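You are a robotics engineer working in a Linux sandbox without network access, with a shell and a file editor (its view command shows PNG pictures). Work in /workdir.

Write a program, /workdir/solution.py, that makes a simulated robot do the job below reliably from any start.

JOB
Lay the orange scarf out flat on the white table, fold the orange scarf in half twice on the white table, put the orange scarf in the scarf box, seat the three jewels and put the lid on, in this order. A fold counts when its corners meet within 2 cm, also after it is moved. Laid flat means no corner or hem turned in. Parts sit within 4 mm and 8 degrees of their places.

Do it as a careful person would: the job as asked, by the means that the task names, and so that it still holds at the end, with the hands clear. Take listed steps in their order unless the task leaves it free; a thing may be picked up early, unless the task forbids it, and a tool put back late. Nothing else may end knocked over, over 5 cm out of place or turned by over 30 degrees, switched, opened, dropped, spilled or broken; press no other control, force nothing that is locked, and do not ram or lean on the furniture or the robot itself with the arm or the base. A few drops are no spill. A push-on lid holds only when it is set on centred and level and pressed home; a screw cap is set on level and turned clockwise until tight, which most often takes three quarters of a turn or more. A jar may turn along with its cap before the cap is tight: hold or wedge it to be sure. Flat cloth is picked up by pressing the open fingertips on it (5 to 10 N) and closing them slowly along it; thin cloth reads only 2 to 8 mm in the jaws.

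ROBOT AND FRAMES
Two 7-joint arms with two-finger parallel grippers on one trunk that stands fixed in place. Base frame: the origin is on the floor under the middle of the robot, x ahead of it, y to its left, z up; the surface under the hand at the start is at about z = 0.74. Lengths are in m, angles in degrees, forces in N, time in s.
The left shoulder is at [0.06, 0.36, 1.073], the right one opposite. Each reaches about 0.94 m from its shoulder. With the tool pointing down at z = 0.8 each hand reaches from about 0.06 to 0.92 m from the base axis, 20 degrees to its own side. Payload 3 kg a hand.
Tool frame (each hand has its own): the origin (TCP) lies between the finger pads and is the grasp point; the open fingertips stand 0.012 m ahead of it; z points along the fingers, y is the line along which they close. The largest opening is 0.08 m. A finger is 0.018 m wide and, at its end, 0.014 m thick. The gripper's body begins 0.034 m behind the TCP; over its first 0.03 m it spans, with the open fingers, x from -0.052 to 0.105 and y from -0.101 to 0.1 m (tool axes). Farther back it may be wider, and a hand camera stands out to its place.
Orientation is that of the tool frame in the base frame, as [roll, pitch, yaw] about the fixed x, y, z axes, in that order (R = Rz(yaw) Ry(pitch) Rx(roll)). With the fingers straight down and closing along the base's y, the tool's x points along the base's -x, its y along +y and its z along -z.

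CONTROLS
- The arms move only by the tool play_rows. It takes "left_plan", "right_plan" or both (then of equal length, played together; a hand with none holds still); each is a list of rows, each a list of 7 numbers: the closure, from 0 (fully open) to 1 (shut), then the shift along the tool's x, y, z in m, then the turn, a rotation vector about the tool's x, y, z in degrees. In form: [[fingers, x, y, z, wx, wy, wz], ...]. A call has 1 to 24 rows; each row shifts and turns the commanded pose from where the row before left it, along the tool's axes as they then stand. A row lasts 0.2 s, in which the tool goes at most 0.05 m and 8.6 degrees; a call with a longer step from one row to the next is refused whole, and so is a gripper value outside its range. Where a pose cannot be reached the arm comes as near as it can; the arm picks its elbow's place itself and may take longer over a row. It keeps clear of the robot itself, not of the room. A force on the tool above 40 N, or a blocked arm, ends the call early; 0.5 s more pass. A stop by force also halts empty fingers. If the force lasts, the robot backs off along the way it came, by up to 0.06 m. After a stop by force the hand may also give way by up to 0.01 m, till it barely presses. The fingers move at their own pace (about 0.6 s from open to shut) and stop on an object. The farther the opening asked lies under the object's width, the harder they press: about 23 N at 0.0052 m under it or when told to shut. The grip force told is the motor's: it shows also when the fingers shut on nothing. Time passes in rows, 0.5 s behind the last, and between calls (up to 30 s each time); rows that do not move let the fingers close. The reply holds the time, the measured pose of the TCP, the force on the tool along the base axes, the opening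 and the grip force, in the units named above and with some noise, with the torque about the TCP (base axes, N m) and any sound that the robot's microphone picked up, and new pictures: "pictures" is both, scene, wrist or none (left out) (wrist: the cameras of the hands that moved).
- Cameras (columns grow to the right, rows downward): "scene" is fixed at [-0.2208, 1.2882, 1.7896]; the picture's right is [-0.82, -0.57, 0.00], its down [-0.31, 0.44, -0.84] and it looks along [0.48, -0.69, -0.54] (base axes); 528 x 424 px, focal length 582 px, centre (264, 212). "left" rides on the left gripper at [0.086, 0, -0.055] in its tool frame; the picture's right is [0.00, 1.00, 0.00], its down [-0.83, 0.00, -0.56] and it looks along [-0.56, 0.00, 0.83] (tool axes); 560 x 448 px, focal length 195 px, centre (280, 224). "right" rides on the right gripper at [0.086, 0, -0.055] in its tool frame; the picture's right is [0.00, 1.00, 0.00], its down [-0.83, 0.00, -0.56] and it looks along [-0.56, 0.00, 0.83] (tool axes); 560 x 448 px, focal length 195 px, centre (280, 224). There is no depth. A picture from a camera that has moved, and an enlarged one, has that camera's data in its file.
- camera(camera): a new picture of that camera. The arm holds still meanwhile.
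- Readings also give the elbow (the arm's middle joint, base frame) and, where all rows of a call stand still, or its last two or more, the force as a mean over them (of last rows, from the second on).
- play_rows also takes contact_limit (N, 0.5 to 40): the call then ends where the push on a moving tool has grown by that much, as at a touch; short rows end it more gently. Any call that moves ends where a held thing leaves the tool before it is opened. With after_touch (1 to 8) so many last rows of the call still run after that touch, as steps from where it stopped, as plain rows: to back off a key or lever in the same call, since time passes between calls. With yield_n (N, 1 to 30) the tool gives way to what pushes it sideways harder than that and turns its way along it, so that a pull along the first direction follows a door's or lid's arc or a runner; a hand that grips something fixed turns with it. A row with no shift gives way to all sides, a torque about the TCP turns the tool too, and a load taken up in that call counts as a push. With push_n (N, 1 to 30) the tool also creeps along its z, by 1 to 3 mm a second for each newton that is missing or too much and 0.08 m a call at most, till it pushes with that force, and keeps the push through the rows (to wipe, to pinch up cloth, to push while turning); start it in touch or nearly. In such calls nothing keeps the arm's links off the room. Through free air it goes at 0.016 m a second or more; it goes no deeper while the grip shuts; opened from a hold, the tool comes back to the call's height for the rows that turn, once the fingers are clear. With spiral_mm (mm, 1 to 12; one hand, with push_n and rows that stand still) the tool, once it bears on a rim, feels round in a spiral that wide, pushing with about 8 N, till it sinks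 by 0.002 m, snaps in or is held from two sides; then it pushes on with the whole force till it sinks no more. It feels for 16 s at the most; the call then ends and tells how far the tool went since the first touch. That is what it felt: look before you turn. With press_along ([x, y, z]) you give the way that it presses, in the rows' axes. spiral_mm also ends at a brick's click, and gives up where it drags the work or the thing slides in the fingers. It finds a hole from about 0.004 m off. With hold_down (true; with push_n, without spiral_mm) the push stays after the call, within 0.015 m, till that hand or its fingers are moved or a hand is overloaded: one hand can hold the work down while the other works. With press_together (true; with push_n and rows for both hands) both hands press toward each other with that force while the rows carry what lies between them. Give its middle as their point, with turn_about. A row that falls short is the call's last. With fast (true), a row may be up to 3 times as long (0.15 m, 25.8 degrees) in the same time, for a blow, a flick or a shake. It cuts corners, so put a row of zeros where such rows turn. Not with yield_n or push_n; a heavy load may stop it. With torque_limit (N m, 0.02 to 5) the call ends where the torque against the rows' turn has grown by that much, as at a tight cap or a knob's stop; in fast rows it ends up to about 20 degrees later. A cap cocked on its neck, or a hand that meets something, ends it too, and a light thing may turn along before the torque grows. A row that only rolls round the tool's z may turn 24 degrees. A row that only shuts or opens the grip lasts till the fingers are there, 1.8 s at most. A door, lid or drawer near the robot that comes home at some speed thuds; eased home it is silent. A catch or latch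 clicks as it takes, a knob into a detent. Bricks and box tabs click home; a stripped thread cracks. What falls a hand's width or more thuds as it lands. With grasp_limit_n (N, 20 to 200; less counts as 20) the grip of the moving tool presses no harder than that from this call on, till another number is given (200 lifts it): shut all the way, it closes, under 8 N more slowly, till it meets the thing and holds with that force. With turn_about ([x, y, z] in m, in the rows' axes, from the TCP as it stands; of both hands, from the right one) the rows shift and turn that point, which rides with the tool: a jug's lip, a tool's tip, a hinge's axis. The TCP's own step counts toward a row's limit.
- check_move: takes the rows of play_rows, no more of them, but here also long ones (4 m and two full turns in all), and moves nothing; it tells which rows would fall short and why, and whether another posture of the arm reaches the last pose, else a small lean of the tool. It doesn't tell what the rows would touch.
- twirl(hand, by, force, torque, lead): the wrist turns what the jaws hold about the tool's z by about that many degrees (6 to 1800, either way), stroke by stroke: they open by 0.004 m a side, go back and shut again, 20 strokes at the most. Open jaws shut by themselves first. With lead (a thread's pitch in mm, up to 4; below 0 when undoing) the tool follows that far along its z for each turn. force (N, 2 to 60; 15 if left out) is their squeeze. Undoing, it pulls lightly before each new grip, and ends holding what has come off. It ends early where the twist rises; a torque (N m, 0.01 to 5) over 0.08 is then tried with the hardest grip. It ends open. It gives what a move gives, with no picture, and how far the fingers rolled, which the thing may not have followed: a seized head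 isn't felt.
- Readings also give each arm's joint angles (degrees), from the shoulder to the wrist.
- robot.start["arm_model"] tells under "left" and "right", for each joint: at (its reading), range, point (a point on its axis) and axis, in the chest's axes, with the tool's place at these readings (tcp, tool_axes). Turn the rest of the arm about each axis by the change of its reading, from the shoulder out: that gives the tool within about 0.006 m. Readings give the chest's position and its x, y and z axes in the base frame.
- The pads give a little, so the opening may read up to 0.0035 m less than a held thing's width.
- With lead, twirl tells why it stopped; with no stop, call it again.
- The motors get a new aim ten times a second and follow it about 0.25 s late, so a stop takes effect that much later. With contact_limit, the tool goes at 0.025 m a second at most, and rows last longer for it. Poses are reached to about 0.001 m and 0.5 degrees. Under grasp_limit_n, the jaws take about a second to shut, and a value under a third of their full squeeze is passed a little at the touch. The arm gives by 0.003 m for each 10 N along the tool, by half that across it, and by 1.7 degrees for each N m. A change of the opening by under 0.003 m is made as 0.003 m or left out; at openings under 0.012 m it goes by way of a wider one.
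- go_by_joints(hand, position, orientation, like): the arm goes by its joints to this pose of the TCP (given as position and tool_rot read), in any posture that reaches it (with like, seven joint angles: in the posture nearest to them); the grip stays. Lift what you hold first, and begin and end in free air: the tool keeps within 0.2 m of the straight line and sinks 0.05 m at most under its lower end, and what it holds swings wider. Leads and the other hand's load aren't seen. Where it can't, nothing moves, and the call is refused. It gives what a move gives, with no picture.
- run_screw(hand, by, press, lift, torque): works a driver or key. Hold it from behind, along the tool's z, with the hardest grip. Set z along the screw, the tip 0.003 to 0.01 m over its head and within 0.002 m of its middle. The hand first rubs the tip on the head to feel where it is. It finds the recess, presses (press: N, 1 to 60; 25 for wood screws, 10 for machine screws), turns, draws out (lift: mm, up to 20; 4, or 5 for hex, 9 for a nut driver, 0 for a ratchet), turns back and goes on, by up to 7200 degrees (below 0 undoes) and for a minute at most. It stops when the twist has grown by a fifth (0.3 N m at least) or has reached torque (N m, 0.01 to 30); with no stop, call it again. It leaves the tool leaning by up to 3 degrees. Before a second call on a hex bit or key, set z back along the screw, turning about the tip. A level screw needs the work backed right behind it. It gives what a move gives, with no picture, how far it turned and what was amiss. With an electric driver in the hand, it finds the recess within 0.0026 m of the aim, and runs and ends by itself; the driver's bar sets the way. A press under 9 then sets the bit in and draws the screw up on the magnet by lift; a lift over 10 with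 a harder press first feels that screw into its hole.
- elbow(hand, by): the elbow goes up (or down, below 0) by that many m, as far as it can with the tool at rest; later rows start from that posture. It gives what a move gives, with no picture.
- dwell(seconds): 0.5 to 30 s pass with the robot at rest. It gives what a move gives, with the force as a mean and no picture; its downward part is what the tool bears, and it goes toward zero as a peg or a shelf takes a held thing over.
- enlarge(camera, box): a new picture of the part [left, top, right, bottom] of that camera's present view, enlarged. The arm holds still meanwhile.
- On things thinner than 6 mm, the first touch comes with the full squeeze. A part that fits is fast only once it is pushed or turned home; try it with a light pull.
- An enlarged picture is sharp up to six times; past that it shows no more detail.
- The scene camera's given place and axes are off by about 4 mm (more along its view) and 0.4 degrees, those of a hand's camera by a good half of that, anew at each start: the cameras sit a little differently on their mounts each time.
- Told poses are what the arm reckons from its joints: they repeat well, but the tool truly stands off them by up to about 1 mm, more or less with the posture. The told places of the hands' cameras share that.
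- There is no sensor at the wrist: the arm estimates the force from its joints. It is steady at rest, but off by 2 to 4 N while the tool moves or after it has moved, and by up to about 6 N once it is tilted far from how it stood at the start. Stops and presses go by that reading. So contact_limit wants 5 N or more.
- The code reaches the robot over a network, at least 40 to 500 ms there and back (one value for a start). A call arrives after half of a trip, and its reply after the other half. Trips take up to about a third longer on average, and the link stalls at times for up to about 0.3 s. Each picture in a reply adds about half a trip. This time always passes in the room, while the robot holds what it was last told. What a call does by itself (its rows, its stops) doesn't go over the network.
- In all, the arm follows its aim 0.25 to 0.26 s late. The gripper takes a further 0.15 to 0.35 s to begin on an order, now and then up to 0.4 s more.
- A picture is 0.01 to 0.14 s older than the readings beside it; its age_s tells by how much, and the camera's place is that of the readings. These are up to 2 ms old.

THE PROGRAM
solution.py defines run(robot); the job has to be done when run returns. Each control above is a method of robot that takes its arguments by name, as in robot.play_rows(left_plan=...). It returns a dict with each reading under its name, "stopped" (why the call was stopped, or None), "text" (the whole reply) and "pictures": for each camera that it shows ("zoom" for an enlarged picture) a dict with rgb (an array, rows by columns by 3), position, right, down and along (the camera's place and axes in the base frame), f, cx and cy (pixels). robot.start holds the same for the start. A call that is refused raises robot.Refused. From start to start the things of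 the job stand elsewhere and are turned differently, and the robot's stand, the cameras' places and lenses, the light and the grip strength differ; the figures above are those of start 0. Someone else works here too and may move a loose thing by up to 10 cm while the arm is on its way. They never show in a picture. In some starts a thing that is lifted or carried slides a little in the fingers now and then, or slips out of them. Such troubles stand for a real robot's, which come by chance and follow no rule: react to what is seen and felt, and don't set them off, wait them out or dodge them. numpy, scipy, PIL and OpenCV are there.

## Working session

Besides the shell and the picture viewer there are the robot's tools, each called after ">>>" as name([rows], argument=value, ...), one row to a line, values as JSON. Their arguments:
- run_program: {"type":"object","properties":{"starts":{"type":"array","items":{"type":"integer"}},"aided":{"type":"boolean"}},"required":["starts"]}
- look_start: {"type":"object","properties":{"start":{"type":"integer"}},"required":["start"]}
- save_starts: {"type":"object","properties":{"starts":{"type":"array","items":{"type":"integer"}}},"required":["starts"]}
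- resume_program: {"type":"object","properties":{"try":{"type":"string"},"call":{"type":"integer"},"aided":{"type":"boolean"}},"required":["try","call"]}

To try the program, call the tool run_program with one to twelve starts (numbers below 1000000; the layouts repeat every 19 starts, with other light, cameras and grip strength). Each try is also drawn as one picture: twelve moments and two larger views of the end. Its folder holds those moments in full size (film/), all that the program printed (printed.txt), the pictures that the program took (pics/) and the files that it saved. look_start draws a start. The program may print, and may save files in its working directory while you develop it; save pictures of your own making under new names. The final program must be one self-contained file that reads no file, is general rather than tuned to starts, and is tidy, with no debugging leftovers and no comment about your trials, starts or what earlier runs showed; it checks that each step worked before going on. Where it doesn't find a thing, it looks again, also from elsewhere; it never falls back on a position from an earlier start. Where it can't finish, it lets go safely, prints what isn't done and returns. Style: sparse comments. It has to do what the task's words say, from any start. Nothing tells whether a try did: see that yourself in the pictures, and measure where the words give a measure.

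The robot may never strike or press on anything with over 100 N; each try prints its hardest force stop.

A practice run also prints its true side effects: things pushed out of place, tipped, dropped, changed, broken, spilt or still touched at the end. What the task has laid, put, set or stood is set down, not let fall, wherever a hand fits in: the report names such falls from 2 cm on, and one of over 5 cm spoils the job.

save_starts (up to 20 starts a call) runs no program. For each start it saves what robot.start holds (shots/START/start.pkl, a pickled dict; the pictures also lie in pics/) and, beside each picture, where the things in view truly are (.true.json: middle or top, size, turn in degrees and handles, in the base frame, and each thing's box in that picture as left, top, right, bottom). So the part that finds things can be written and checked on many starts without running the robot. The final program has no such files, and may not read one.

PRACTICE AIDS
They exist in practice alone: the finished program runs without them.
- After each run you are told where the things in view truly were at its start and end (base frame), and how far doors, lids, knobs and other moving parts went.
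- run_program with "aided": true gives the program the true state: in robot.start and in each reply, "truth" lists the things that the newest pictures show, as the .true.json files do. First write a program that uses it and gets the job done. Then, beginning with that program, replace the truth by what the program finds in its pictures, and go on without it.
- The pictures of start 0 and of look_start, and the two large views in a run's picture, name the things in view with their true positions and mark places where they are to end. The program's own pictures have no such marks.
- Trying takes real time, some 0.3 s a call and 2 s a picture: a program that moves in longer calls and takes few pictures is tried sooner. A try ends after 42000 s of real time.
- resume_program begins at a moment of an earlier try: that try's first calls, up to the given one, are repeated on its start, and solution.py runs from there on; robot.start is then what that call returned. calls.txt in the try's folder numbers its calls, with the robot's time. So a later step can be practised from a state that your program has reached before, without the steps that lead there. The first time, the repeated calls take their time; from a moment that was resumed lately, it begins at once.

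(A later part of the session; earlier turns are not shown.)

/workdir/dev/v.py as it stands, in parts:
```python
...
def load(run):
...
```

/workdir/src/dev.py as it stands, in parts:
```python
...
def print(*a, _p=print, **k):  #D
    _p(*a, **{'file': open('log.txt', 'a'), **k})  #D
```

```bash
cd /workdir; python3 - <<'EOF'
import pickle,numpy as np
from scipy.optimize import minimize
O=pickle.load(open('/tmp/z4.pkl','rb')); P=np.array([o[2] for o in O]); run=np.array([o[0] for o in O])
for r in ('047','048','050'): print(r,np.median(P[run==r],0)[1:,:2].round(1).tolist())
ref=P[run=='050'][:,2:,0].mean()
for r in ('047','048'): P[run==r,2:,0]+=ref-P[run==r][:,2:,0].mean()
print('mean',P.mean(0)[1:].round(1).tolist(),'sd',P.std(0)[1:].round(1).tolist())
def D(v):
    Q=P.copy(); Q[:,1:,:2]+=np.reshape(v,(3,2)); return np.linalg.norm(Q[:,:,None]-Q[:,None],axis=-1).max((1,2))
f=lambda v:np.mean(1/(1+np.exp((20-D(v))/2)))
r=minimize(f,np.zeros(6),method='Powell'); print(r.x.round(1),f(np.zeros(6)).round(3),r.fun.round(3),np.sort(D(r.x)).round()[-10:])
for v in ([5,5,1,2,6.5,4],[5,5,2,3,8,6],[0,5,3,3,3,3]): print(v,f(v).round(3),np.sort(D(v)).round()[-10:])
EOF
grep -h " far " runs/050_start1{45,56,54,48}/log.txt | cut -c1-160 | awk 'NR%8==3||NR%8==4||NR%8==7||NR%8==0'
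```

```text
047 [[-2.8, -6.7], [-3.3, -2.2], [-14.1, -1.6]]
048 [[-2.4, -4.5], [-0.0, -3.4], [-8.2, -4.6]]
050 [[-3.0, -6.6], [2.1, -3.3], [-7.5, -5.1]]
mean [[-2.4, -6.6, 1.4], [1.7, -2.9, 3.7], [-7.0, -3.7, 8.8]] sd [[4.4, 3.4, 1.3], [3.9, 3.2, 2.2], [4.6, 5.0, 4.2]]
[ 2.5  5.6 -2.6  1.3  5.8  2.6] 0.173 0.09 [14. 15. 15. 15. 17. 17. 19. 19. 19. 21.]
[5, 5, 1, 2, 6.5, 4] 0.101 [14. 15. 16. 16. 17. 18. 19. 20. 21. 21.]
[5, 5, 2, 3, 8, 6] 0.109 [14. 15. 15. 17. 17. 18. 19. 19. 22. 23.]
[0, 5, 3, 3, 3, 3] 0.129 [16. 17. 17. 17. 17. 18. 18. 19. 21. 27.]
  786|87 far left [0.6343, 0.0288] [0.6384, 0.034] T [[.655,-.307,.741],[.554,-.312,.84],[.547,.035,.852],[.633,.033,.746]] 0.51 d [136,141,340,347,366,375]
  786|87 far right [0.6477, -0.3038] [0.6537, -0.309] T [[.655,-.307,.741],[.554,-.312,.84],[.548,.035,.852],[.633,.033,.746]] 0.51 d [135,141,340,347,366,375]
  884|95 far left [0.6222, 0.0603] [0.6278, 0.0609] T [[.623,.068,.741],[.627,.054,.742],[.542,.058,.857],[.539,.044,.845]] 0.25 d [14,18,135,135,141,143]
  884|95 far right [0.6363, -0.1038] [0.6392, -0.1092] T [[.623,.068,.741],[.627,.054,.742],[.542,.058,.857],[.539,.044,.845]] 0.25 d [14,18,135,135,141,143]
  530|52 far left [0.6199, 0.101] [0.6273, 0.1079] T [[.543,.105,.865],[.619,.103,.75],[.642,-.233,.745],[.55,-.239,.847]] 0.5 d [137,137,336,344,362,372]
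  530|52 far right [0.6416, -0.2293] [0.6432, -0.2309] T [[.543,.105,.865],[.619,.103,.75],[.642,-.233,.745],[.55,-.239,.847]] 0.5 d [137,137,336,344,362,372]
  623|62 far left [0.6303, 0.0796] [0.6364, 0.0807] T [[.547,.081,.856],[.545,.07,.85],[.631,.081,.742],[.632,.076,.746]] 0.26 d [6,12,135,138,139,141]
  623|62 far right [0.6381, -0.0898] [0.6413, -0.0928] T [[.547,.081,.855],[.545,.07,.85],[.631,.081,.742],[.632,.076,.746]] 0.26 d [6,12,135,138,138,140]
  424|38 far left [0.6223, 0.1536] [0.6278, 0.1544] T [[.645,-.188,.743],[.623,.157,.741],[.54,.155,.855],[.549,-.191,.85]] 0.49 d [141,143,345,346,372,375]
  424|38 far right [0.6368, -0.1855] [0.6428, -0.1897] T [[.645,-.188,.743],[.623,.157,.741],[.54,.155,.855],[.549,-.191,.85]] 0.49 d [141,143,345,346,372,375]
  516|45 far left [0.6304, 0.0814] [0.6352, 0.0869] T [[.632,.089,.743],[.545,.079,.85],[.546,.081,.855],[.634,.079,.743]] 0.26 d [5,10,138,139,141,142]
  516|46 far right [0.6406, -0.0817] [0.6446, -0.085] T [[.632,.089,.743],[.545,.079,.85],[.546,.081,.855],[.634,.079,.743]] 0.26 d [5,10,138,139,141,142]
  641|66 far left [0.6286, 0.1525] [0.6379, 0.1596] T [[.548,.159,.85],[.551,-.186,.85],[.642,-.185,.747],[.63,.153,.741]] 0.49 d [136,137,338,345,364,371]
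  641|66 far right [0.6428, -0.1812] [0.6444, -0.1848] T [[.548,.159,.85],[.551,-.186,.85],[.642,-.185,.747],[.63,.153,.741]] 0.49 d [136,137,338,345,364,371]
  745|77 far left [0.6316, 0.0841] [0.6328, 0.0891] T [[.546,.083,.859],[.629,.085,.748],[.632,.087,.744],[.545,.082,.85]] 0.26 d [5,9,132,137,138,143]
  745|77 far right [0.6309, -0.0839] [0.6331, -0.0861] T [[.546,.083,.859],[.629,.085,.748],[.632,.087,.744],[.545,.082,.85]] 0.26 d [5,9,132,137,138,143]
```

```bash
cd /workdir; ls; wc -l src/*; cat build.sh; cat src/a_base.py
```

```text
__pycache__
build.sh
dev
exp
old
pics
runs
shots
solution.py
src
start0
  400 src/a_base.py
  168 src/b_rig.py
  413 src/c_table.py
  591 src/d_scarf.py
   34 src/dev.py
 1606 total
#!/bin/bash
cd /workdir
cat src/a_base.py src/dev.py src/b_rig.py src/c_table.py src/d_scarf.py $(ls src/e_*.py 2>/dev/null) > /tmp/full.py
if [ "$1" = final ]; then cat src/a_base.py src/b_rig.py src/c_table.py src/d_scarf.py $(ls src/e_*.py 2>/dev/null) | grep -v '#D$' > solution.py; else cp /tmp/full.py solution.py; fi
python3 -m py_compile solution.py && wc -l solution.py
"""Lays the scarf flat, folds it twice, packs it with the three jewels and closes the box."""
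import cv2
import numpy as np
from scipy import ndimage
from scipy.optimize import least_squares
from scipy.spatial import cKDTree
from scipy.spatial.transform import Rotation
from scipy.stats import theilslopes

HANDS = ('left', 'right')
SIDE = {'left': 1, 'right': -1}
OTHER = {'left': 'right', 'right': 'left'}
OPEN = 0.08
TIP = 0.012
CAMERA_OFFSET = 0.086
REACH = 0.785
WIDE, FULL = (105, 0, 455, 280), (0, 0, 560, 448)
CARRY = 0.062

TABLE = 0.74
TABLE_SIZE = (0.51, 1.28)
SCARF = 0.35
BOX_SIZE, BOX_TOP = np.array([0.222, 0.278]), TABLE + 0.046
LID_SIZE, LID_TOP, RIBBON = np.array([0.231, 0.287]), TABLE + 0.020, 0.0225
INSERT_TOP = TABLE + 0.029
INSIDE, INSIDE_SIZE, BOX_FLOOR = (0.0, -0.028), (0.212, 0.212), TABLE + 0.004
POCKETS = {'ring': (-0.068, 0.108), 'round brooch': (0.0, 0.108), 'square brooch': (0.068, 0.108)}
WIDTH = {'ring': 0.029, 'round brooch': 0.040, 'square brooch': 0.028, 'lid': 0.025}
HEIGHT = {'ring': 0.024, 'round brooch': 0.018, 'square brooch': 0.017, 'lid': 0.043}
DEPTH = {'ring': 0.013, 'round brooch': 0.008, 'square brooch': 0.008, 'lid': 0.018}


class Trouble(Exception):
    """A step did not work out."""


class GiveUp(Exception):
    """A step has been tried often enough."""


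# ---------------------------------------------------------------- geometry

def unit(v):
    return np.asarray(v, float) / np.linalg.norm(v)


def heading(v):
    return float(np.degrees(np.arctan2(v[1], v[0])))


def toward(yaw):
    return np.array([np.cos(np.radians(yaw)), np.sin(np.radians(yaw))])


def span(p, q):
    return np.linalg.norm(np.asarray(p)[..., :2] - np.asarray(q)[..., :2], axis=-1)


def nearest(angle, to, period=360):
    return to + (angle - to + period / 2) % period - period / 2


def raised(xy, z):
    xy = np.asarray(xy, float)
    return np.concatenate([xy, np.broadcast_to(z, xy.shape[:-1])[..., None]], -1)


def shoulder(hand):
    return np.array([0.06, 0.36 * SIDE[hand]])


def reaches(hand, xy, beyond=0.0):
    """Whether a hand gets to a place on the table with its fingers down; tilted, it gets a little beyond."""
    return span(xy, shoulder(hand)) < REACH + beyond


def drawn_in(hand, xy):
    """The place itself, or the nearest one that a hand gets to with its fingers down."""
    return shoulder(hand) + (xy - shoulder(hand)) * min(1, REACH / span(xy, shoulder(hand)))


def easy_yaw(hand, xy):
    """The yaw at which the wrist is in the middle of its range."""
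    return heading(np.asarray(xy)[:2] - shoulder(hand)) - 45 * SIDE[hand]


def tool_axes(pose):
    return Rotation.from_euler('ZXY', [pose[3], pose[5], 180 - pose[4]], degrees=True).as_matrix()


def within_reach(hand, xy, z, yaw, lean=0.0):
    """A pose whose fingers point outward just as far as the arm needs to get there."""
    away = toward(heading(np.asarray(xy) - shoulder(hand)) - yaw)
    for tilt in range(0, 44, 2):
        pose = np.array([*xy, z, yaw, lean + tilt * away[0], tilt * away[1]])
        fingers = tool_axes(pose)[:, 2]
        wrist = pose[:3] - 0.21 * fingers - raised(shoulder(hand), 1.073)
        if np.hypot(wrist @ fingers, np.linalg.norm(np.cross(wrist, fingers)) - 0.088) < 0.7:
            break
    return dict(xy=xy, z=z, yaw=yaw, lean=pose[4], roll=pose[5])


class Frame:
    """A place and a turn on the table."""

    def __init__(self, xy, yaw=0.0):
        self.xy, self.yaw = np.array(xy[:2], float), float(yaw)
        self.axes = np.array([toward(yaw), toward(yaw + 90)])

    def at(self, a, b):
        return self.xy + np.stack(np.broadcast_arrays(a, b), -1) @ self.axes

    def local(self, points):
        return (np.asarray(points)[..., :2] - self.xy) @ self.axes.T

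    def distance(self, points, size):
        beyond = np.abs(self.local(points)) - np.asarray(size) / 2
        return np.linalg.norm(np.maximum(beyond, 0), axis=-1) + np.minimum(beyond.max(-1), 0)

    def turning_to(self, other, share=0.5):
        """Frames that lead to the other one; they shift during this first share of the turn."""
        return [Frame(self.xy + min(part / share, 1) * (other.xy - self.xy), self.yaw + part * (other.yaw - self.yaw))
                for part in np.linspace(0, 1, 2 + int(abs(other.yaw - self.yaw) / 7.5))]

    def border(self, size):
        along, end = np.linspace(-0.5, 0.5, 25), np.full(25, 0.5)
        return self.at(np.r_[along, along, end, -end] * size[0], np.r_[end, -end, along, along] * size[1])

    def grid(self, size, step):
        a, b = (np.arange(-s / 2, s / 2, step) + step / 2 for s in size)
        return self.at(a[:, None], b[None, :])


def rectangle(points, yaw=None):
    """The smallest rectangle round the points: its first axis is the one nearest yaw, or the short one."""
    centre, size, angle = cv2.minAreaRect((points * 1000).astype(np.float32))
    size = np.array(size) / 1000
    swap = size[0] > size[1] if yaw is None else abs(nearest(angle, yaw, 180) - yaw) > 45
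    if swap:
        size, angle = size[::-1], angle + 90
    return Frame(np.array(centre) / 1000, nearest(angle, yaw or 0, 180)), size


# ---------------------------------------------------------------- vision

class View:
    """A picture with its camera, and with the table's colour made neutral."""

    def __init__(self, picture, white, mount):
        self.rgb = cv2.GaussianBlur((picture['rgb'] / white).astype(np.float32), (0, 0), 0.7)
        self.focal = picture['f']
        self.centre = np.array([picture['cx'], picture['cy']]) - 0.5
        self.told = (np.array(picture['position'], float),
                     np.array([picture['right'], picture['down'], picture['along']], float).T)
        self.set_mount(mount)

    def set_mount(self, mount):
        origin, axes = self.told
        self.origin = origin + axes @ mount[:3]
        self.axes = axes @ Rotation.from_rotvec(mount[3:]).as_matrix()

    def pixel(self, points):
        local = (points - self.origin) @ self.axes
        return self.centre + self.focal * local[..., :2] / np.maximum(local[..., 2:], 1e-4)

    def ray(self, pixels):
        return raised((pixels - self.centre) / self.focal, 1.0) @ self.axes.T

    def on_level(self, pixels, z):
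        ray = self.ray(pixels)
        return self.origin[:2] + ray[..., :2] * ((z - self.origin[2]) / ray[..., 2])[..., None]

    def sample(self, points):
        """The colours at a grid of points; black where they are out of view."""
        pixels = np.clip(self.pixel(points), -9, 9999).astype(np.float32)
        return cv2.remap(self.rgb, pixels[..., 0], pixels[..., 1], cv2.INTER_LINEAR)


def table_white(picture):
    """The colour cast of a picture from above, read off the table top."""
    view = View(picture, np.ones(3), np.zeros(6))
    pixels = view.sample(raised(Frame((0.63, 0.7 * view.origin[1])).grid((0.38, 0.6), 0.002), TABLE)).reshape(-1, 3)
    bright = pixels[pixels[:, 1] > 0.66 * np.percentile(pixels[:, 1], 70)]
    pale = bright[(bright.min(1) > 0.64 * bright.max(1)) & (bright.max(1) < 252)]
    return np.median(pale / pale[:, :1], 0)


class Colours:
    """Colour classes of a white-balanced picture."""

    def __init__(self, rgb):
        red, green, blue = np.moveaxis(rgb + 2.0, -1, 0)
        self.seen = rgb.sum(-1) > 0
        self.warmth = warmth = 1 - blue / red
        hue = (green - blue) / np.maximum(red - blue, 1)
        lit = red > 22
        yellow = np.interp(red, (235, 254), (0.57, 0.67))  # overexposed orange looks yellower
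        self.orange = lit & (warmth > 0.4) & (hue > 0.3) & (hue < yellow)
        self.bleached = (red > 248) & (warmth > 0.28) & (hue > 0.3) & (hue < 0.8)
        self.gold = lit & (warmth > 0.42) & (hue >= yellow + 0.02) & (hue < 0.9)
        self.red = lit & (green < 0.82 * red) & (abs(blue - green) < 0.22 * (red - green))
        self.pink = (red > 130) & (green > 0.6 * red) & (green < 0.88 * red) & (blue > green)
        self.teal = (green > 1.4 * red) & (green > 45)
        self.purple = (green < 0.8 * red) & (blue - green > 0.35 * (red - green))
        self.warm = (warmth > 0.15) & (hue > 0.25) & (hue < 0.9)


def disc(radius):
    return cv2.getStructuringElement(cv2.MORPH_ELLIPSE, (2 * max(1, round(radius)) + 1,) * 2)


def morph(mask, operation, radius):
    return cv2.morphologyEx(mask.astype(np.uint8), operation, disc(radius)).astype(bool)


def blobs(mask, least):
    """The connected parts of a mask that have at least so many cells, the largest first."""
    labels, _ = ndimage.label(mask)
    sizes = np.bincount(labels.ravel())[1:]
    return [labels == i + 1 for i in np.argsort(-sizes) if sizes[i] >= least]


def convex(mask):
    hull = cv2.convexHull(cv2.findNonZero(mask.astype(np.uint8)))
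    return cv2.fillConvexPoly(np.zeros(mask.shape, np.uint8), hull, 1).astype(bool)


def cloth_mask(rgb, step):
    colours = Colours(rgb)
    core = morph(colours.orange | colours.bleached, cv2.MORPH_OPEN, 0.002 / step)
    parts = blobs(morph(core, cv2.MORPH_CLOSE, 0.009 / step), 4e-4 / step ** 2)
    body = max(parts, key=lambda part: (part & colours.orange).sum(), default=np.zeros_like(core))
    if (body & colours.orange).sum() < 3e-4 / step ** 2:
        return np.zeros_like(core)
    fringe = morph(body, cv2.MORPH_DILATE, 0.012 / step) & colours.warm
    jewel = morph(colours.gold & (colours.warmth > 0.5) & ~colours.bleached, cv2.MORPH_OPEN, 0.001 / step)
    mask = morph((body & core) | (fringe & ~jewel), cv2.MORPH_OPEN, 0.001 / step)
    return ndimage.binary_fill_holes(blobs(morph(mask, cv2.MORPH_CLOSE, 0.008 / step), 1)[0])


def table_border(view, frame, width, depth):
    """How far along the frame's first axis the bright table top begins."""
    grid = frame.grid((depth, width), 0.001)
    rgb = view.sample(raised(grid, TABLE))
    light = rgb.min(-1)
    rise = np.where((rgb[6:, :, 0] > 0) & (rgb[:-6, :, 0] > 0), light[6:] - light[:-6], 0)
    profile = np.median(rise, 1)
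    if profile.max() < 20:
        raise Trouble('the edge of the table was not seen')
    return frame.local(grid[3:-3, 0][profile > 0.7 * profile.max()])[:, 0].mean()


def rim_pixels(view, frame, size, top, reach):
    """Pixels on the outline of a purple cuboid, with the side and the height of each."""
    found = []
    blur = 14
    step = 2.5 * np.linalg.norm(raised(frame.xy, top) - view.origin) / view.focal / (blur - 2)
    inward = np.arange(reach + blur * step, -reach - blur * step, -step)
    for axis in (0, 1):
        for sign in (-1, 1):
            wall_shows = sign * frame.local(view.origin)[axis] > size[axis] / 2
            z = TABLE if wall_shows else top
            across = sign * (size[axis] / 2 + inward)[None, :]
            along = np.linspace(-0.42, 0.42, 28)[:, None] * size[1 - axis]
            points = raised(frame.at(*((across, along) if axis == 0 else (along, across))), z)
            rgb = view.sample(points)
            colours = Colours(rgb)
            for line, green, purple, seen in zip(points, rgb[..., 1], colours.purple, colours.seen):
                first = np.argmax(purple)
                if not blur < first < len(line) - blur or not seen[first - blur:first + blur + 1].all():
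                    continue
                drop = np.maximum(-np.diff(green[first - blur:first + blur + 1]), 0) ** 2
                if green[first - blur] > 1.3 * green[first + blur]:
                    edge = first - blur + 0.5 + drop @ np.arange(len(drop)) / drop.sum()
                    found.append([*view.pixel(line[0] + edge * (line[1] - line[0])), z, axis, sign])
    return np.array(found).reshape(-1, 5)


def rim_errors(view, rim, frame, size):
    axis = rim[:, 3].astype(int)
    local = frame.local(view.on_level(rim[:, :2], rim[:, 2]))
    return rim[:, 4] * local[np.arange(len(rim)), axis] - size[axis] / 2


def fit_cuboid(view, frame, size, top):
    """Refines the place of the box or the lid on its outline; None if the outline does not fit."""
    for reach in (0.04, 0.015, 0.008):
        rim = rim_pixels(view, frame, size, top, reach)
        if min((rim[:, 3] == axis).sum() for axis in (0, 1)) < 16:
            return None
        fit = least_squares(lambda v: rim_errors(view, rim, Frame(v, v[2]), size), [*frame.xy, frame.yaw],
                            loss='soft_l1', f_scale=0.002, x_scale=[1, 1, 400])
        frame = Frame(fit.x, fit.x[2])
    return frame if np.median(np.abs(fit.fun)) < 0.004 and len(rim) > 50 else None


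def find_cuboids(view, area):
    """The box and the lid among the purple things on the table."""
    step, found = 0.003, {}
    grid = area.grid(TABLE_SIZE, step)
    purple = Colours(view.sample(raised(grid, TABLE + 0.03))).purple
    purple = sum(blobs(purple, 12), np.zeros_like(purple))
    for group in blobs(morph(purple, cv2.MORPH_DILATE, 0.03 / step), 0.02 / step ** 2):
        blob = group & purple
        frame, size = rectangle(grid[blob])
        if np.abs(size - LID_SIZE).max() > 0.05:
            continue
        solid = blob.sum() * step ** 2 > 0.55 * size.prod()
        frame = fit_cuboid(view, frame, *((LID_SIZE, LID_TOP) if solid else (BOX_SIZE, BOX_TOP)))
        if frame:
            found['lid' if solid else 'box'] = frame
    return found


def turned_to_insert(view, box):
    """The box's frame with its second axis toward the insert."""
    def warmth(end):
        strip = Frame(box.at(0, end * 0.1), box.yaw).grid((0.16, 0.04), 0.003)
        colours = Colours(view.sample(raised(strip, INSERT_TOP)))
        return np.median(colours.warmth[~colours.purple])
    return box if warmth(1) > warmth(-1) else Frame(box.xy, box.yaw + 180)


def find_jewels(view, grid, step, floor=TABLE, allowed=True):
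    """The jewels that show on a grid over the table, as the points that each covers."""
    colours = Colours(view.sample(raised(grid, floor + 0.016)))
    found = {}

    def take(name, mask, least, most):
        mask = mask & allowed
        for group in blobs(morph(mask, cv2.MORPH_DILATE, 0.004 / step), least / step ** 2):
            blob = convex(group & mask)
            if least < blob.sum() * step ** 2 < most and (group & mask).sum() > 0.2 * blob.sum():
                found[name] = grid[blob]
                return

    red = morph((colours.red | colours.pink) & allowed, cv2.MORPH_OPEN, 0.002 / step)
    cloth = morph(colours.orange, cv2.MORPH_OPEN, 0.004 / step)
    take('round brooch', morph(colours.teal, cv2.MORPH_OPEN, 0.002 / step), 3e-4, 16e-4)
    take('square brooch', red, 2e-4, 9e-4)
    take('ring', colours.gold & ~morph(red, cv2.MORPH_DILATE, 0.016 / step) & ~morph(cloth, cv2.MORPH_CLOSE, 0.008 / step),
         3.5e-4, 16e-4)
    return found


def sharpness(points, tip, radius):
    """The share of a disc round the tip that the cloth covers: a quarter at a flat corner."""
    return (span(points, tip) < radius).sum() * 1e-6 / (np.pi * radius ** 2)


def inward(points, tip):
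    return unit(points[span(points, tip) < 0.05].mean(0) - tip)


def flare(points, tip, side, radius):
    """The angle between a frame at a tip of the cloth and its outline on one side, so far from the tip."""
    ring = tip.local(points[np.abs(span(points, tip.xy) - radius) < 0.002])
    return np.degrees(np.arctan2(side * ring[:, 1], ring[:, 0])).max(initial=0)


class Sheet:
    """The scarf from above: its points a millimetre apart, and the four straight sides that fit its outline."""

    CORNERS = NEAR_LEFT, NEAR_RIGHT, FAR_RIGHT, FAR_LEFT = (-1, 1), (-1, -1), (1, -1), (1, 1)

    def __init__(self, points):
        self.points = points
        self.frame, self.size = rectangle(points, 0)
        self.area = len(points) * 1e-6
        local = self.frame.local(points)
        sides = {(axis, sign): self.fit_side(local, axis, sign) for axis in (0, 1) for sign in (-1, 1)}
        self.corner, self.tip, self.missing, self.blunt = {}, {}, {}, {}
        for key in self.CORNERS:
            (a, b), (c, d) = sides[0, key[0]], sides[1, key[1]]
            self.corner[key] = self.frame.at(*np.linalg.lstsq([[1, -a], [-c, 1]], [b, d], rcond=None)[0])
            self.tip[key] = points[np.argmax(local @ key)]
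            self.missing[key] = span(points, self.corner[key]).min()
            near = local[span(points, self.tip[key]) < 0.04] * key
            self.blunt[key] = (near.max(0).sum() - near.sum(1).max()) / np.sqrt(2)
        self.middle = np.mean(list(self.corner.values()), 0)
        self.sides = np.array([span(self.corner[key], self.corner[self.CORNERS[i - 3]]) for i, key in enumerate(self.CORNERS)])

    def fit_side(self, local, axis, sign):
        places = np.linspace(-0.38, 0.38, 15) * self.size[1 - axis]
        outmost = [sign * (sign * local[np.abs(local[:, 1 - axis] - place) < 0.002, axis]).max(initial=-1) for place in places]
        return theilslopes(outmost, places)[:2]

    def pointing(self, key):
        """A frame at a corner that points outward along its bisector."""
        return Frame(self.corner[key], self.frame.yaw + heading(key))

    def matches(self, size, slack):
        """Whether the near, right, far and left side are as long as those of a rectangle, with all its corners there."""
        return (np.abs(self.sides - np.tile(size[::-1], 2)).max() < slack and max(self.missing.values()) < slack
                and self.area > (1 - 3 * slack) * np.prod(size))

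    def has_near_hem(self, slack):
        ends = self.tip[self.NEAR_LEFT], self.tip[self.NEAR_RIGHT]
        return (self.area > 0.6 * SCARF ** 2 and -slack < span(*ends) - SCARF < 0.02 and abs(heading(ends[0] - ends[1]) - 90) < 40
                and cKDTree(self.points[::7]).query(np.linspace(*ends, 30))[0].max() < 0.015)
```

```bash
cd /workdir; cat src/dev.py src/b_rig.py
```

```text
import os, pickle, sys, time  #D
class Dev:  #D
    def __init__(s):  #D
        s.truth, s.t, s.pics, s.cap = {}, 0, [], 170  #D
        try: s.start = int(os.getcwd().split('start')[-1])  #D
        except ValueError: s.start = 0  #D
        s.var = s.start // 19; s.tab = 0.024; s.t0 = time.time()  #D
    def log(s, *a):  #D
        f = lambda v: np.round(v, 4).tolist() if isinstance(v, (np.ndarray, float, np.floating)) else v  #D
        print(f'{s.t:5.0f}|{(time.time() - s.t0) / 60:.0f}', *map(f, a), file=open('log.txt', 'a'))  #D
    def reply(s, r):  #D
        s.t = r.get('clock', s.t); s.last = r  #D
        if time.time() - s.t0 > s.cap * 60: s.cap = 1e9; s.log('CAP'); raise SystemExit  #D
        if r.get('truth'): s.truth = {**s.truth, **{t['name']: t for t in r['truth']}}  #D
        ex = [x[:170] for x in r.get('text', '').split('\n') if not x.startswith(('left_', 'right_', 'chest', 'clock', 'left joints allow', 'right joints allow', 'stops so far')) and 'changed by as much as was asked' not in x]  #D
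        if ex and s.t and 'zoom' not in r.get('pictures', {}): s.log('   TEXT', ex)  #D
    def picture(s, r, hand, rig):  #D
        s.reply(r)  #D
        s.pics.append(dict(pic={**r['pictures']['zoom'], 'rgb': cv2.imencode('.jpg', np.ascontiguousarray(r['pictures']['zoom']['rgb']).astype(np.uint8), [cv2.IMWRITE_JPEG_QUALITY, 97, cv2.IMWRITE_JPEG_SAMPLING_FACTOR, cv2.IMWRITE_JPEG_SAMPLING_FACTOR_444])[1]}, tag=sys._getframe(2).f_code.co_name, hand=hand, t=s.t, truth=s.truth, pose=dict(rig.pose), mount=rig.mount[hand], white=rig.white.get(hand)))  #D
        pickle.dump(s.pics[-1], open('log.pkl', 'ab'))  #D
    def cloth(s, tag, *a):  #D
        t = s.truth.get('orange scarf', {}); c = np.array(t.get('own_corners', [[0, 0, 0]] * 4))  #D
        d = sorted(int(1000 * np.linalg.norm(c[i] - c[j])) for i in range(4) for j in range(i))  #D
        s.log(tag, *a, 'T', str(t.get('own_corners')).replace(' ', '').replace('0.', '.'), t.get('lies_open'), 'd', str(d).replace(' ', ''))  #D
    def trouble(s, trouble, rig):  #D
        import traceback; s.log('TROUBLE', trouble, [f.name for f in traceback.extract_tb(sys.exc_info()[2])], {h: p.round(3).tolist() for h, p in rig.pose.items()}, rig.width)  #D
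    def true(s, name):  #D
        t = s.truth.get({'ring': 'scarf ring', 'box': 'scarf box', 'lid': 'scarf box lid'}.get(name, name), {})  #D
        return t.get('centre'), t.get('yaw'), t.get('tilt')  #D
D = Dev()  #D
def print(*a, _p=print, **k):  #D
    _p(*a, **{'file': open('log.txt', 'a'), **k})  #D


# ---------------------------------------------------------------- arms

class Rig:
    """Moves the hands and takes pictures.

    A pose is x, y, z, yaw, lean, roll and the gap of the jaws. With the three angles at zero the
    fingers point down and the camera is on the robot's side; lean tips the hand over its camera.
    """

    KEYS = ('x', 'y', 'z', 'yaw', 'lean', 'roll', 'gap')

    def __init__(self, robot):
        self.robot = robot
        self.pose, self.axes, self.width, self.joints, self.white = {}, {}, {}, {}, {}
        self.mount = {hand: np.zeros(6) for hand in HANDS}
        self.read(robot.start)
        if not self.pose: self.read(robot.dwell(seconds=0.5))  #D
        self.gap = dict(self.width)
        self.gap = {h: 0 if w < 0.01 else w for h, w in self.width.items()}  #D

    def read(self, reply):
        D.reply(reply)  #D
        for hand in HANDS:
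            if hand + '_position' not in reply: continue  #D
            position = np.array(reply[hand + '_position'], float)
            turn = Rotation.from_euler('xyz', reply[hand + '_tool_rot'], degrees=True)
            yaw, roll, pitch = turn.as_euler('ZXY', degrees=True)
            before = self.pose[hand][3] if hand in self.pose else easy_yaw(hand, position)
            self.pose[hand] = np.array([*position, nearest(yaw, before), 180 - pitch % 360, roll])
            self.axes[hand] = turn.as_matrix()
            self.width[hand], self.joints[hand] = reply[hand + '_grip_width'], reply[hand + '_joint angles']
        return reply

    def changed(self, pose, target):
        pose = pose.copy()
        for key, value in target.items():
            pose[slice(2) if key == 'xy' else self.KEYS.index(key)] = value
        return pose

    def plan(self, legs):
        hands = [hand for hand in HANDS if any(hand in leg for leg in legs)]
        now = {hand: np.append(self.pose[hand], self.gap[hand]) for hand in hands}
        axes = dict(self.axes)
        rows, poses = {hand: [] for hand in hands}, {hand: [] for hand in hands}
        for leg in legs:
            change, count = {}, leg.get('rows', 1)
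            for hand in hands:
                change[hand] = move = self.changed(now[hand], leg.get(hand, {})) - now[hand]
                count = max(count, np.linalg.norm(move[:3]) / leg.get('step', 0.048),
                            np.hypot(abs(move[3]) + abs(move[5]), move[4]) / 8.3)
            count = int(np.ceil(count - 1e-6))
            for hand in hands:
                for _ in range(count):
                    now[hand] = now[hand] + change[hand] / count
                    turned = tool_axes(now[hand])
                    shift = axes[hand].T @ change[hand][:3] / count
                    turn = Rotation.from_matrix(axes[hand].T @ turned).as_rotvec(degrees=True)
                    rows[hand].append([float(v) for v in (np.clip(1 - now[hand][6] / OPEN, 0, 1), *shift, *turn)])
                    poses[hand].append(now[hand])
                    axes[hand] = turned
        return rows, poses

    def send(self, rows, goals, **options):
        try:
            reply = self.robot.play_rows(**{f'{hand}_plan': plan for hand, plan in rows.items()}, **options)
        except self.robot.Refused as refusal:
            raise Trouble(f'a move was refused ({refusal})') from refusal
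        for hand, goal in goals.items():
            self.pose[hand][3] = (self.pose[hand][3] + goal[3]) / 2  # the yaw is counted on through a half turn
            self.gap[hand] = round(max(goal[6], 0.0), 5)
        return self.read(reply)['stopped']

    def off_by(self, goals):
        errors = np.abs([self.pose[hand] - goal[:6] for hand, goal in goals.items()])
        return max(errors[:, :3].max(), errors[:, 3:].max() / 400)

    def play(self, *legs, **options):
        """Plays legs of the form {hand: {key: value}, 'step': m a row, 'rows': at least so many}.

        With options a stop is an outcome and is returned; without, a stop or a missed pose is a Trouble.
        """
        rows, poses = self.plan(legs)
        total = len(next(iter(rows.values())))
        for first in range(0, total, 24):
            last = min(first + 24, total) - 1
            goals = {hand: poses[hand][last] for hand in rows}
            stopped = self.send({hand: plan[first:last + 1] for hand, plan in rows.items()}, goals, **options)
            if not stopped and 'push_n' not in options and 0.008 < self.off_by(goals) < 0.04:
                rest, _ = self.plan([{hand: dict(zip(self.KEYS, goal)) for hand, goal in goals.items()}])
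                stopped = self.send(rest, goals, **options)
            if stopped and options:
                return stopped
            if stopped:
                raise Trouble(stopped)
            if 'push_n' not in options and self.off_by(goals) > 0.012:
                raise Trouble('a hand did not reach its pose')
        return None

    def go(self, hand, **target):
        self.play({hand: target})

    def rise(self, hand, z):
        if self.pose[hand][2] < z - 0.005:
            self.go(hand, z=z)

    def swing(self, hand, like, **target):
        """Takes a hand by its joints through the air to a pose, in the posture nearest the given one."""
        goal = self.changed(np.append(self.pose[hand], self.gap[hand]), target)
        turn = Rotation.from_matrix(tool_axes(goal)).as_euler('xyz', degrees=True)
        before = self.joints[hand]  #D
        try:
            reply = self.robot.go_by_joints(hand=hand, position=goal[:3].tolist(), orientation=turn.tolist(),
                                            like=[float(angle) for angle in like])
        except self.robot.Refused as refusal:
            raise Trouble(f'the {hand} arm could not change its posture ({refusal})') from refusal
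        self.pose[hand][3] = goal[3]
        if self.read(reply)['stopped']:
            raise Trouble(reply['stopped'])
        D.log('swing', hand, np.array(before).astype(int), np.array(self.joints[hand]).astype(int))  #D

    def twisted(self, hand):
        """Whether the elbow has swung far round or the wrist has flipped over."""
        joints = self.joints[hand]
        return abs(joints[0] + SIDE[hand] * heading(self.pose[hand][:2] - shoulder(hand))) > 70 or abs(joints[4]) > 80

    def untwist(self, hand):
        """Brings an arm with an empty hand back to its ordinary posture, high over the table's edge."""
        if not self.twisted(hand):
            return
        x, y, z = self.pose[hand][:3]
        try:
            self.play(*[{hand: leg} for leg in (dict(z=0.87), dict(x=max(x, 0.5), z=0.96)) if leg['z'] > z] or [{hand: {}}])
        except Trouble:
            if self.pose[hand][2] < 0.87:
                raise
        self.swing(hand, [0, 0, 0, 140, 0, 55, 0], xy=(0.52, 0.34 * SIDE[hand]), z=1.05, yaw=0, lean=0, roll=0)

    def travel(self, hand, xy, z, yaw, gap=OPEN):
        """Takes an empty hand over the things on the table to a pose."""
        self.untwist(hand)
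        legs = [{hand: dict(z=0.87)}] if self.pose[hand][2] < 0.86 else []
        self.play(*legs, {hand: dict(within_reach(hand, xy, z, yaw), gap=gap)})

    def park(self, *hands):
        for hand in hands:
            self.untwist(hand)
        goal = {hand: dict(xy=(0.36, 0.6 * SIDE[hand]), z=1.05, yaw=0, lean=0, roll=0, gap=OPEN) for hand in hands
                if span(self.pose[hand], (0.36, 0.6 * SIDE[hand])) > 0.02}
        low = {hand: dict(z=0.9) for hand in goal if self.pose[hand][2] < 0.87}
        if goal:
            self.play(*([low] if low else []), goal)

    def look(self, hand, box=WIDE, around=None, radius=0.0):
        """An enlarged picture of a part of the hand camera's view, or of a ball round a point."""
        if around is not None:
            local = self.axes[hand].T @ (around - self.pose[hand][:3]) - (CAMERA_OFFSET, 0, -0.055)
            right, down, along = local[1], local @ (-0.83, 0, -0.56), local @ (-0.56, 0, 0.83)
            half = np.clip(230 * radius / along, 40, 224) * np.array([1.25, 1.0])
            middle = np.clip(np.array([280, 224]) + 195 * np.array([right, down]) / along, half, (560, 448) - half)
            box = (*(middle - half), *(middle + half))
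        picture = self.robot.enlarge(camera=hand, box=[int(v) for v in box])
        D.picture(picture, hand, self)  #D
        picture = picture['pictures']['zoom']
        if hand not in self.white:
            self.white[hand] = table_white(picture)
        return View(picture, self.white[hand], self.mount[hand])
```

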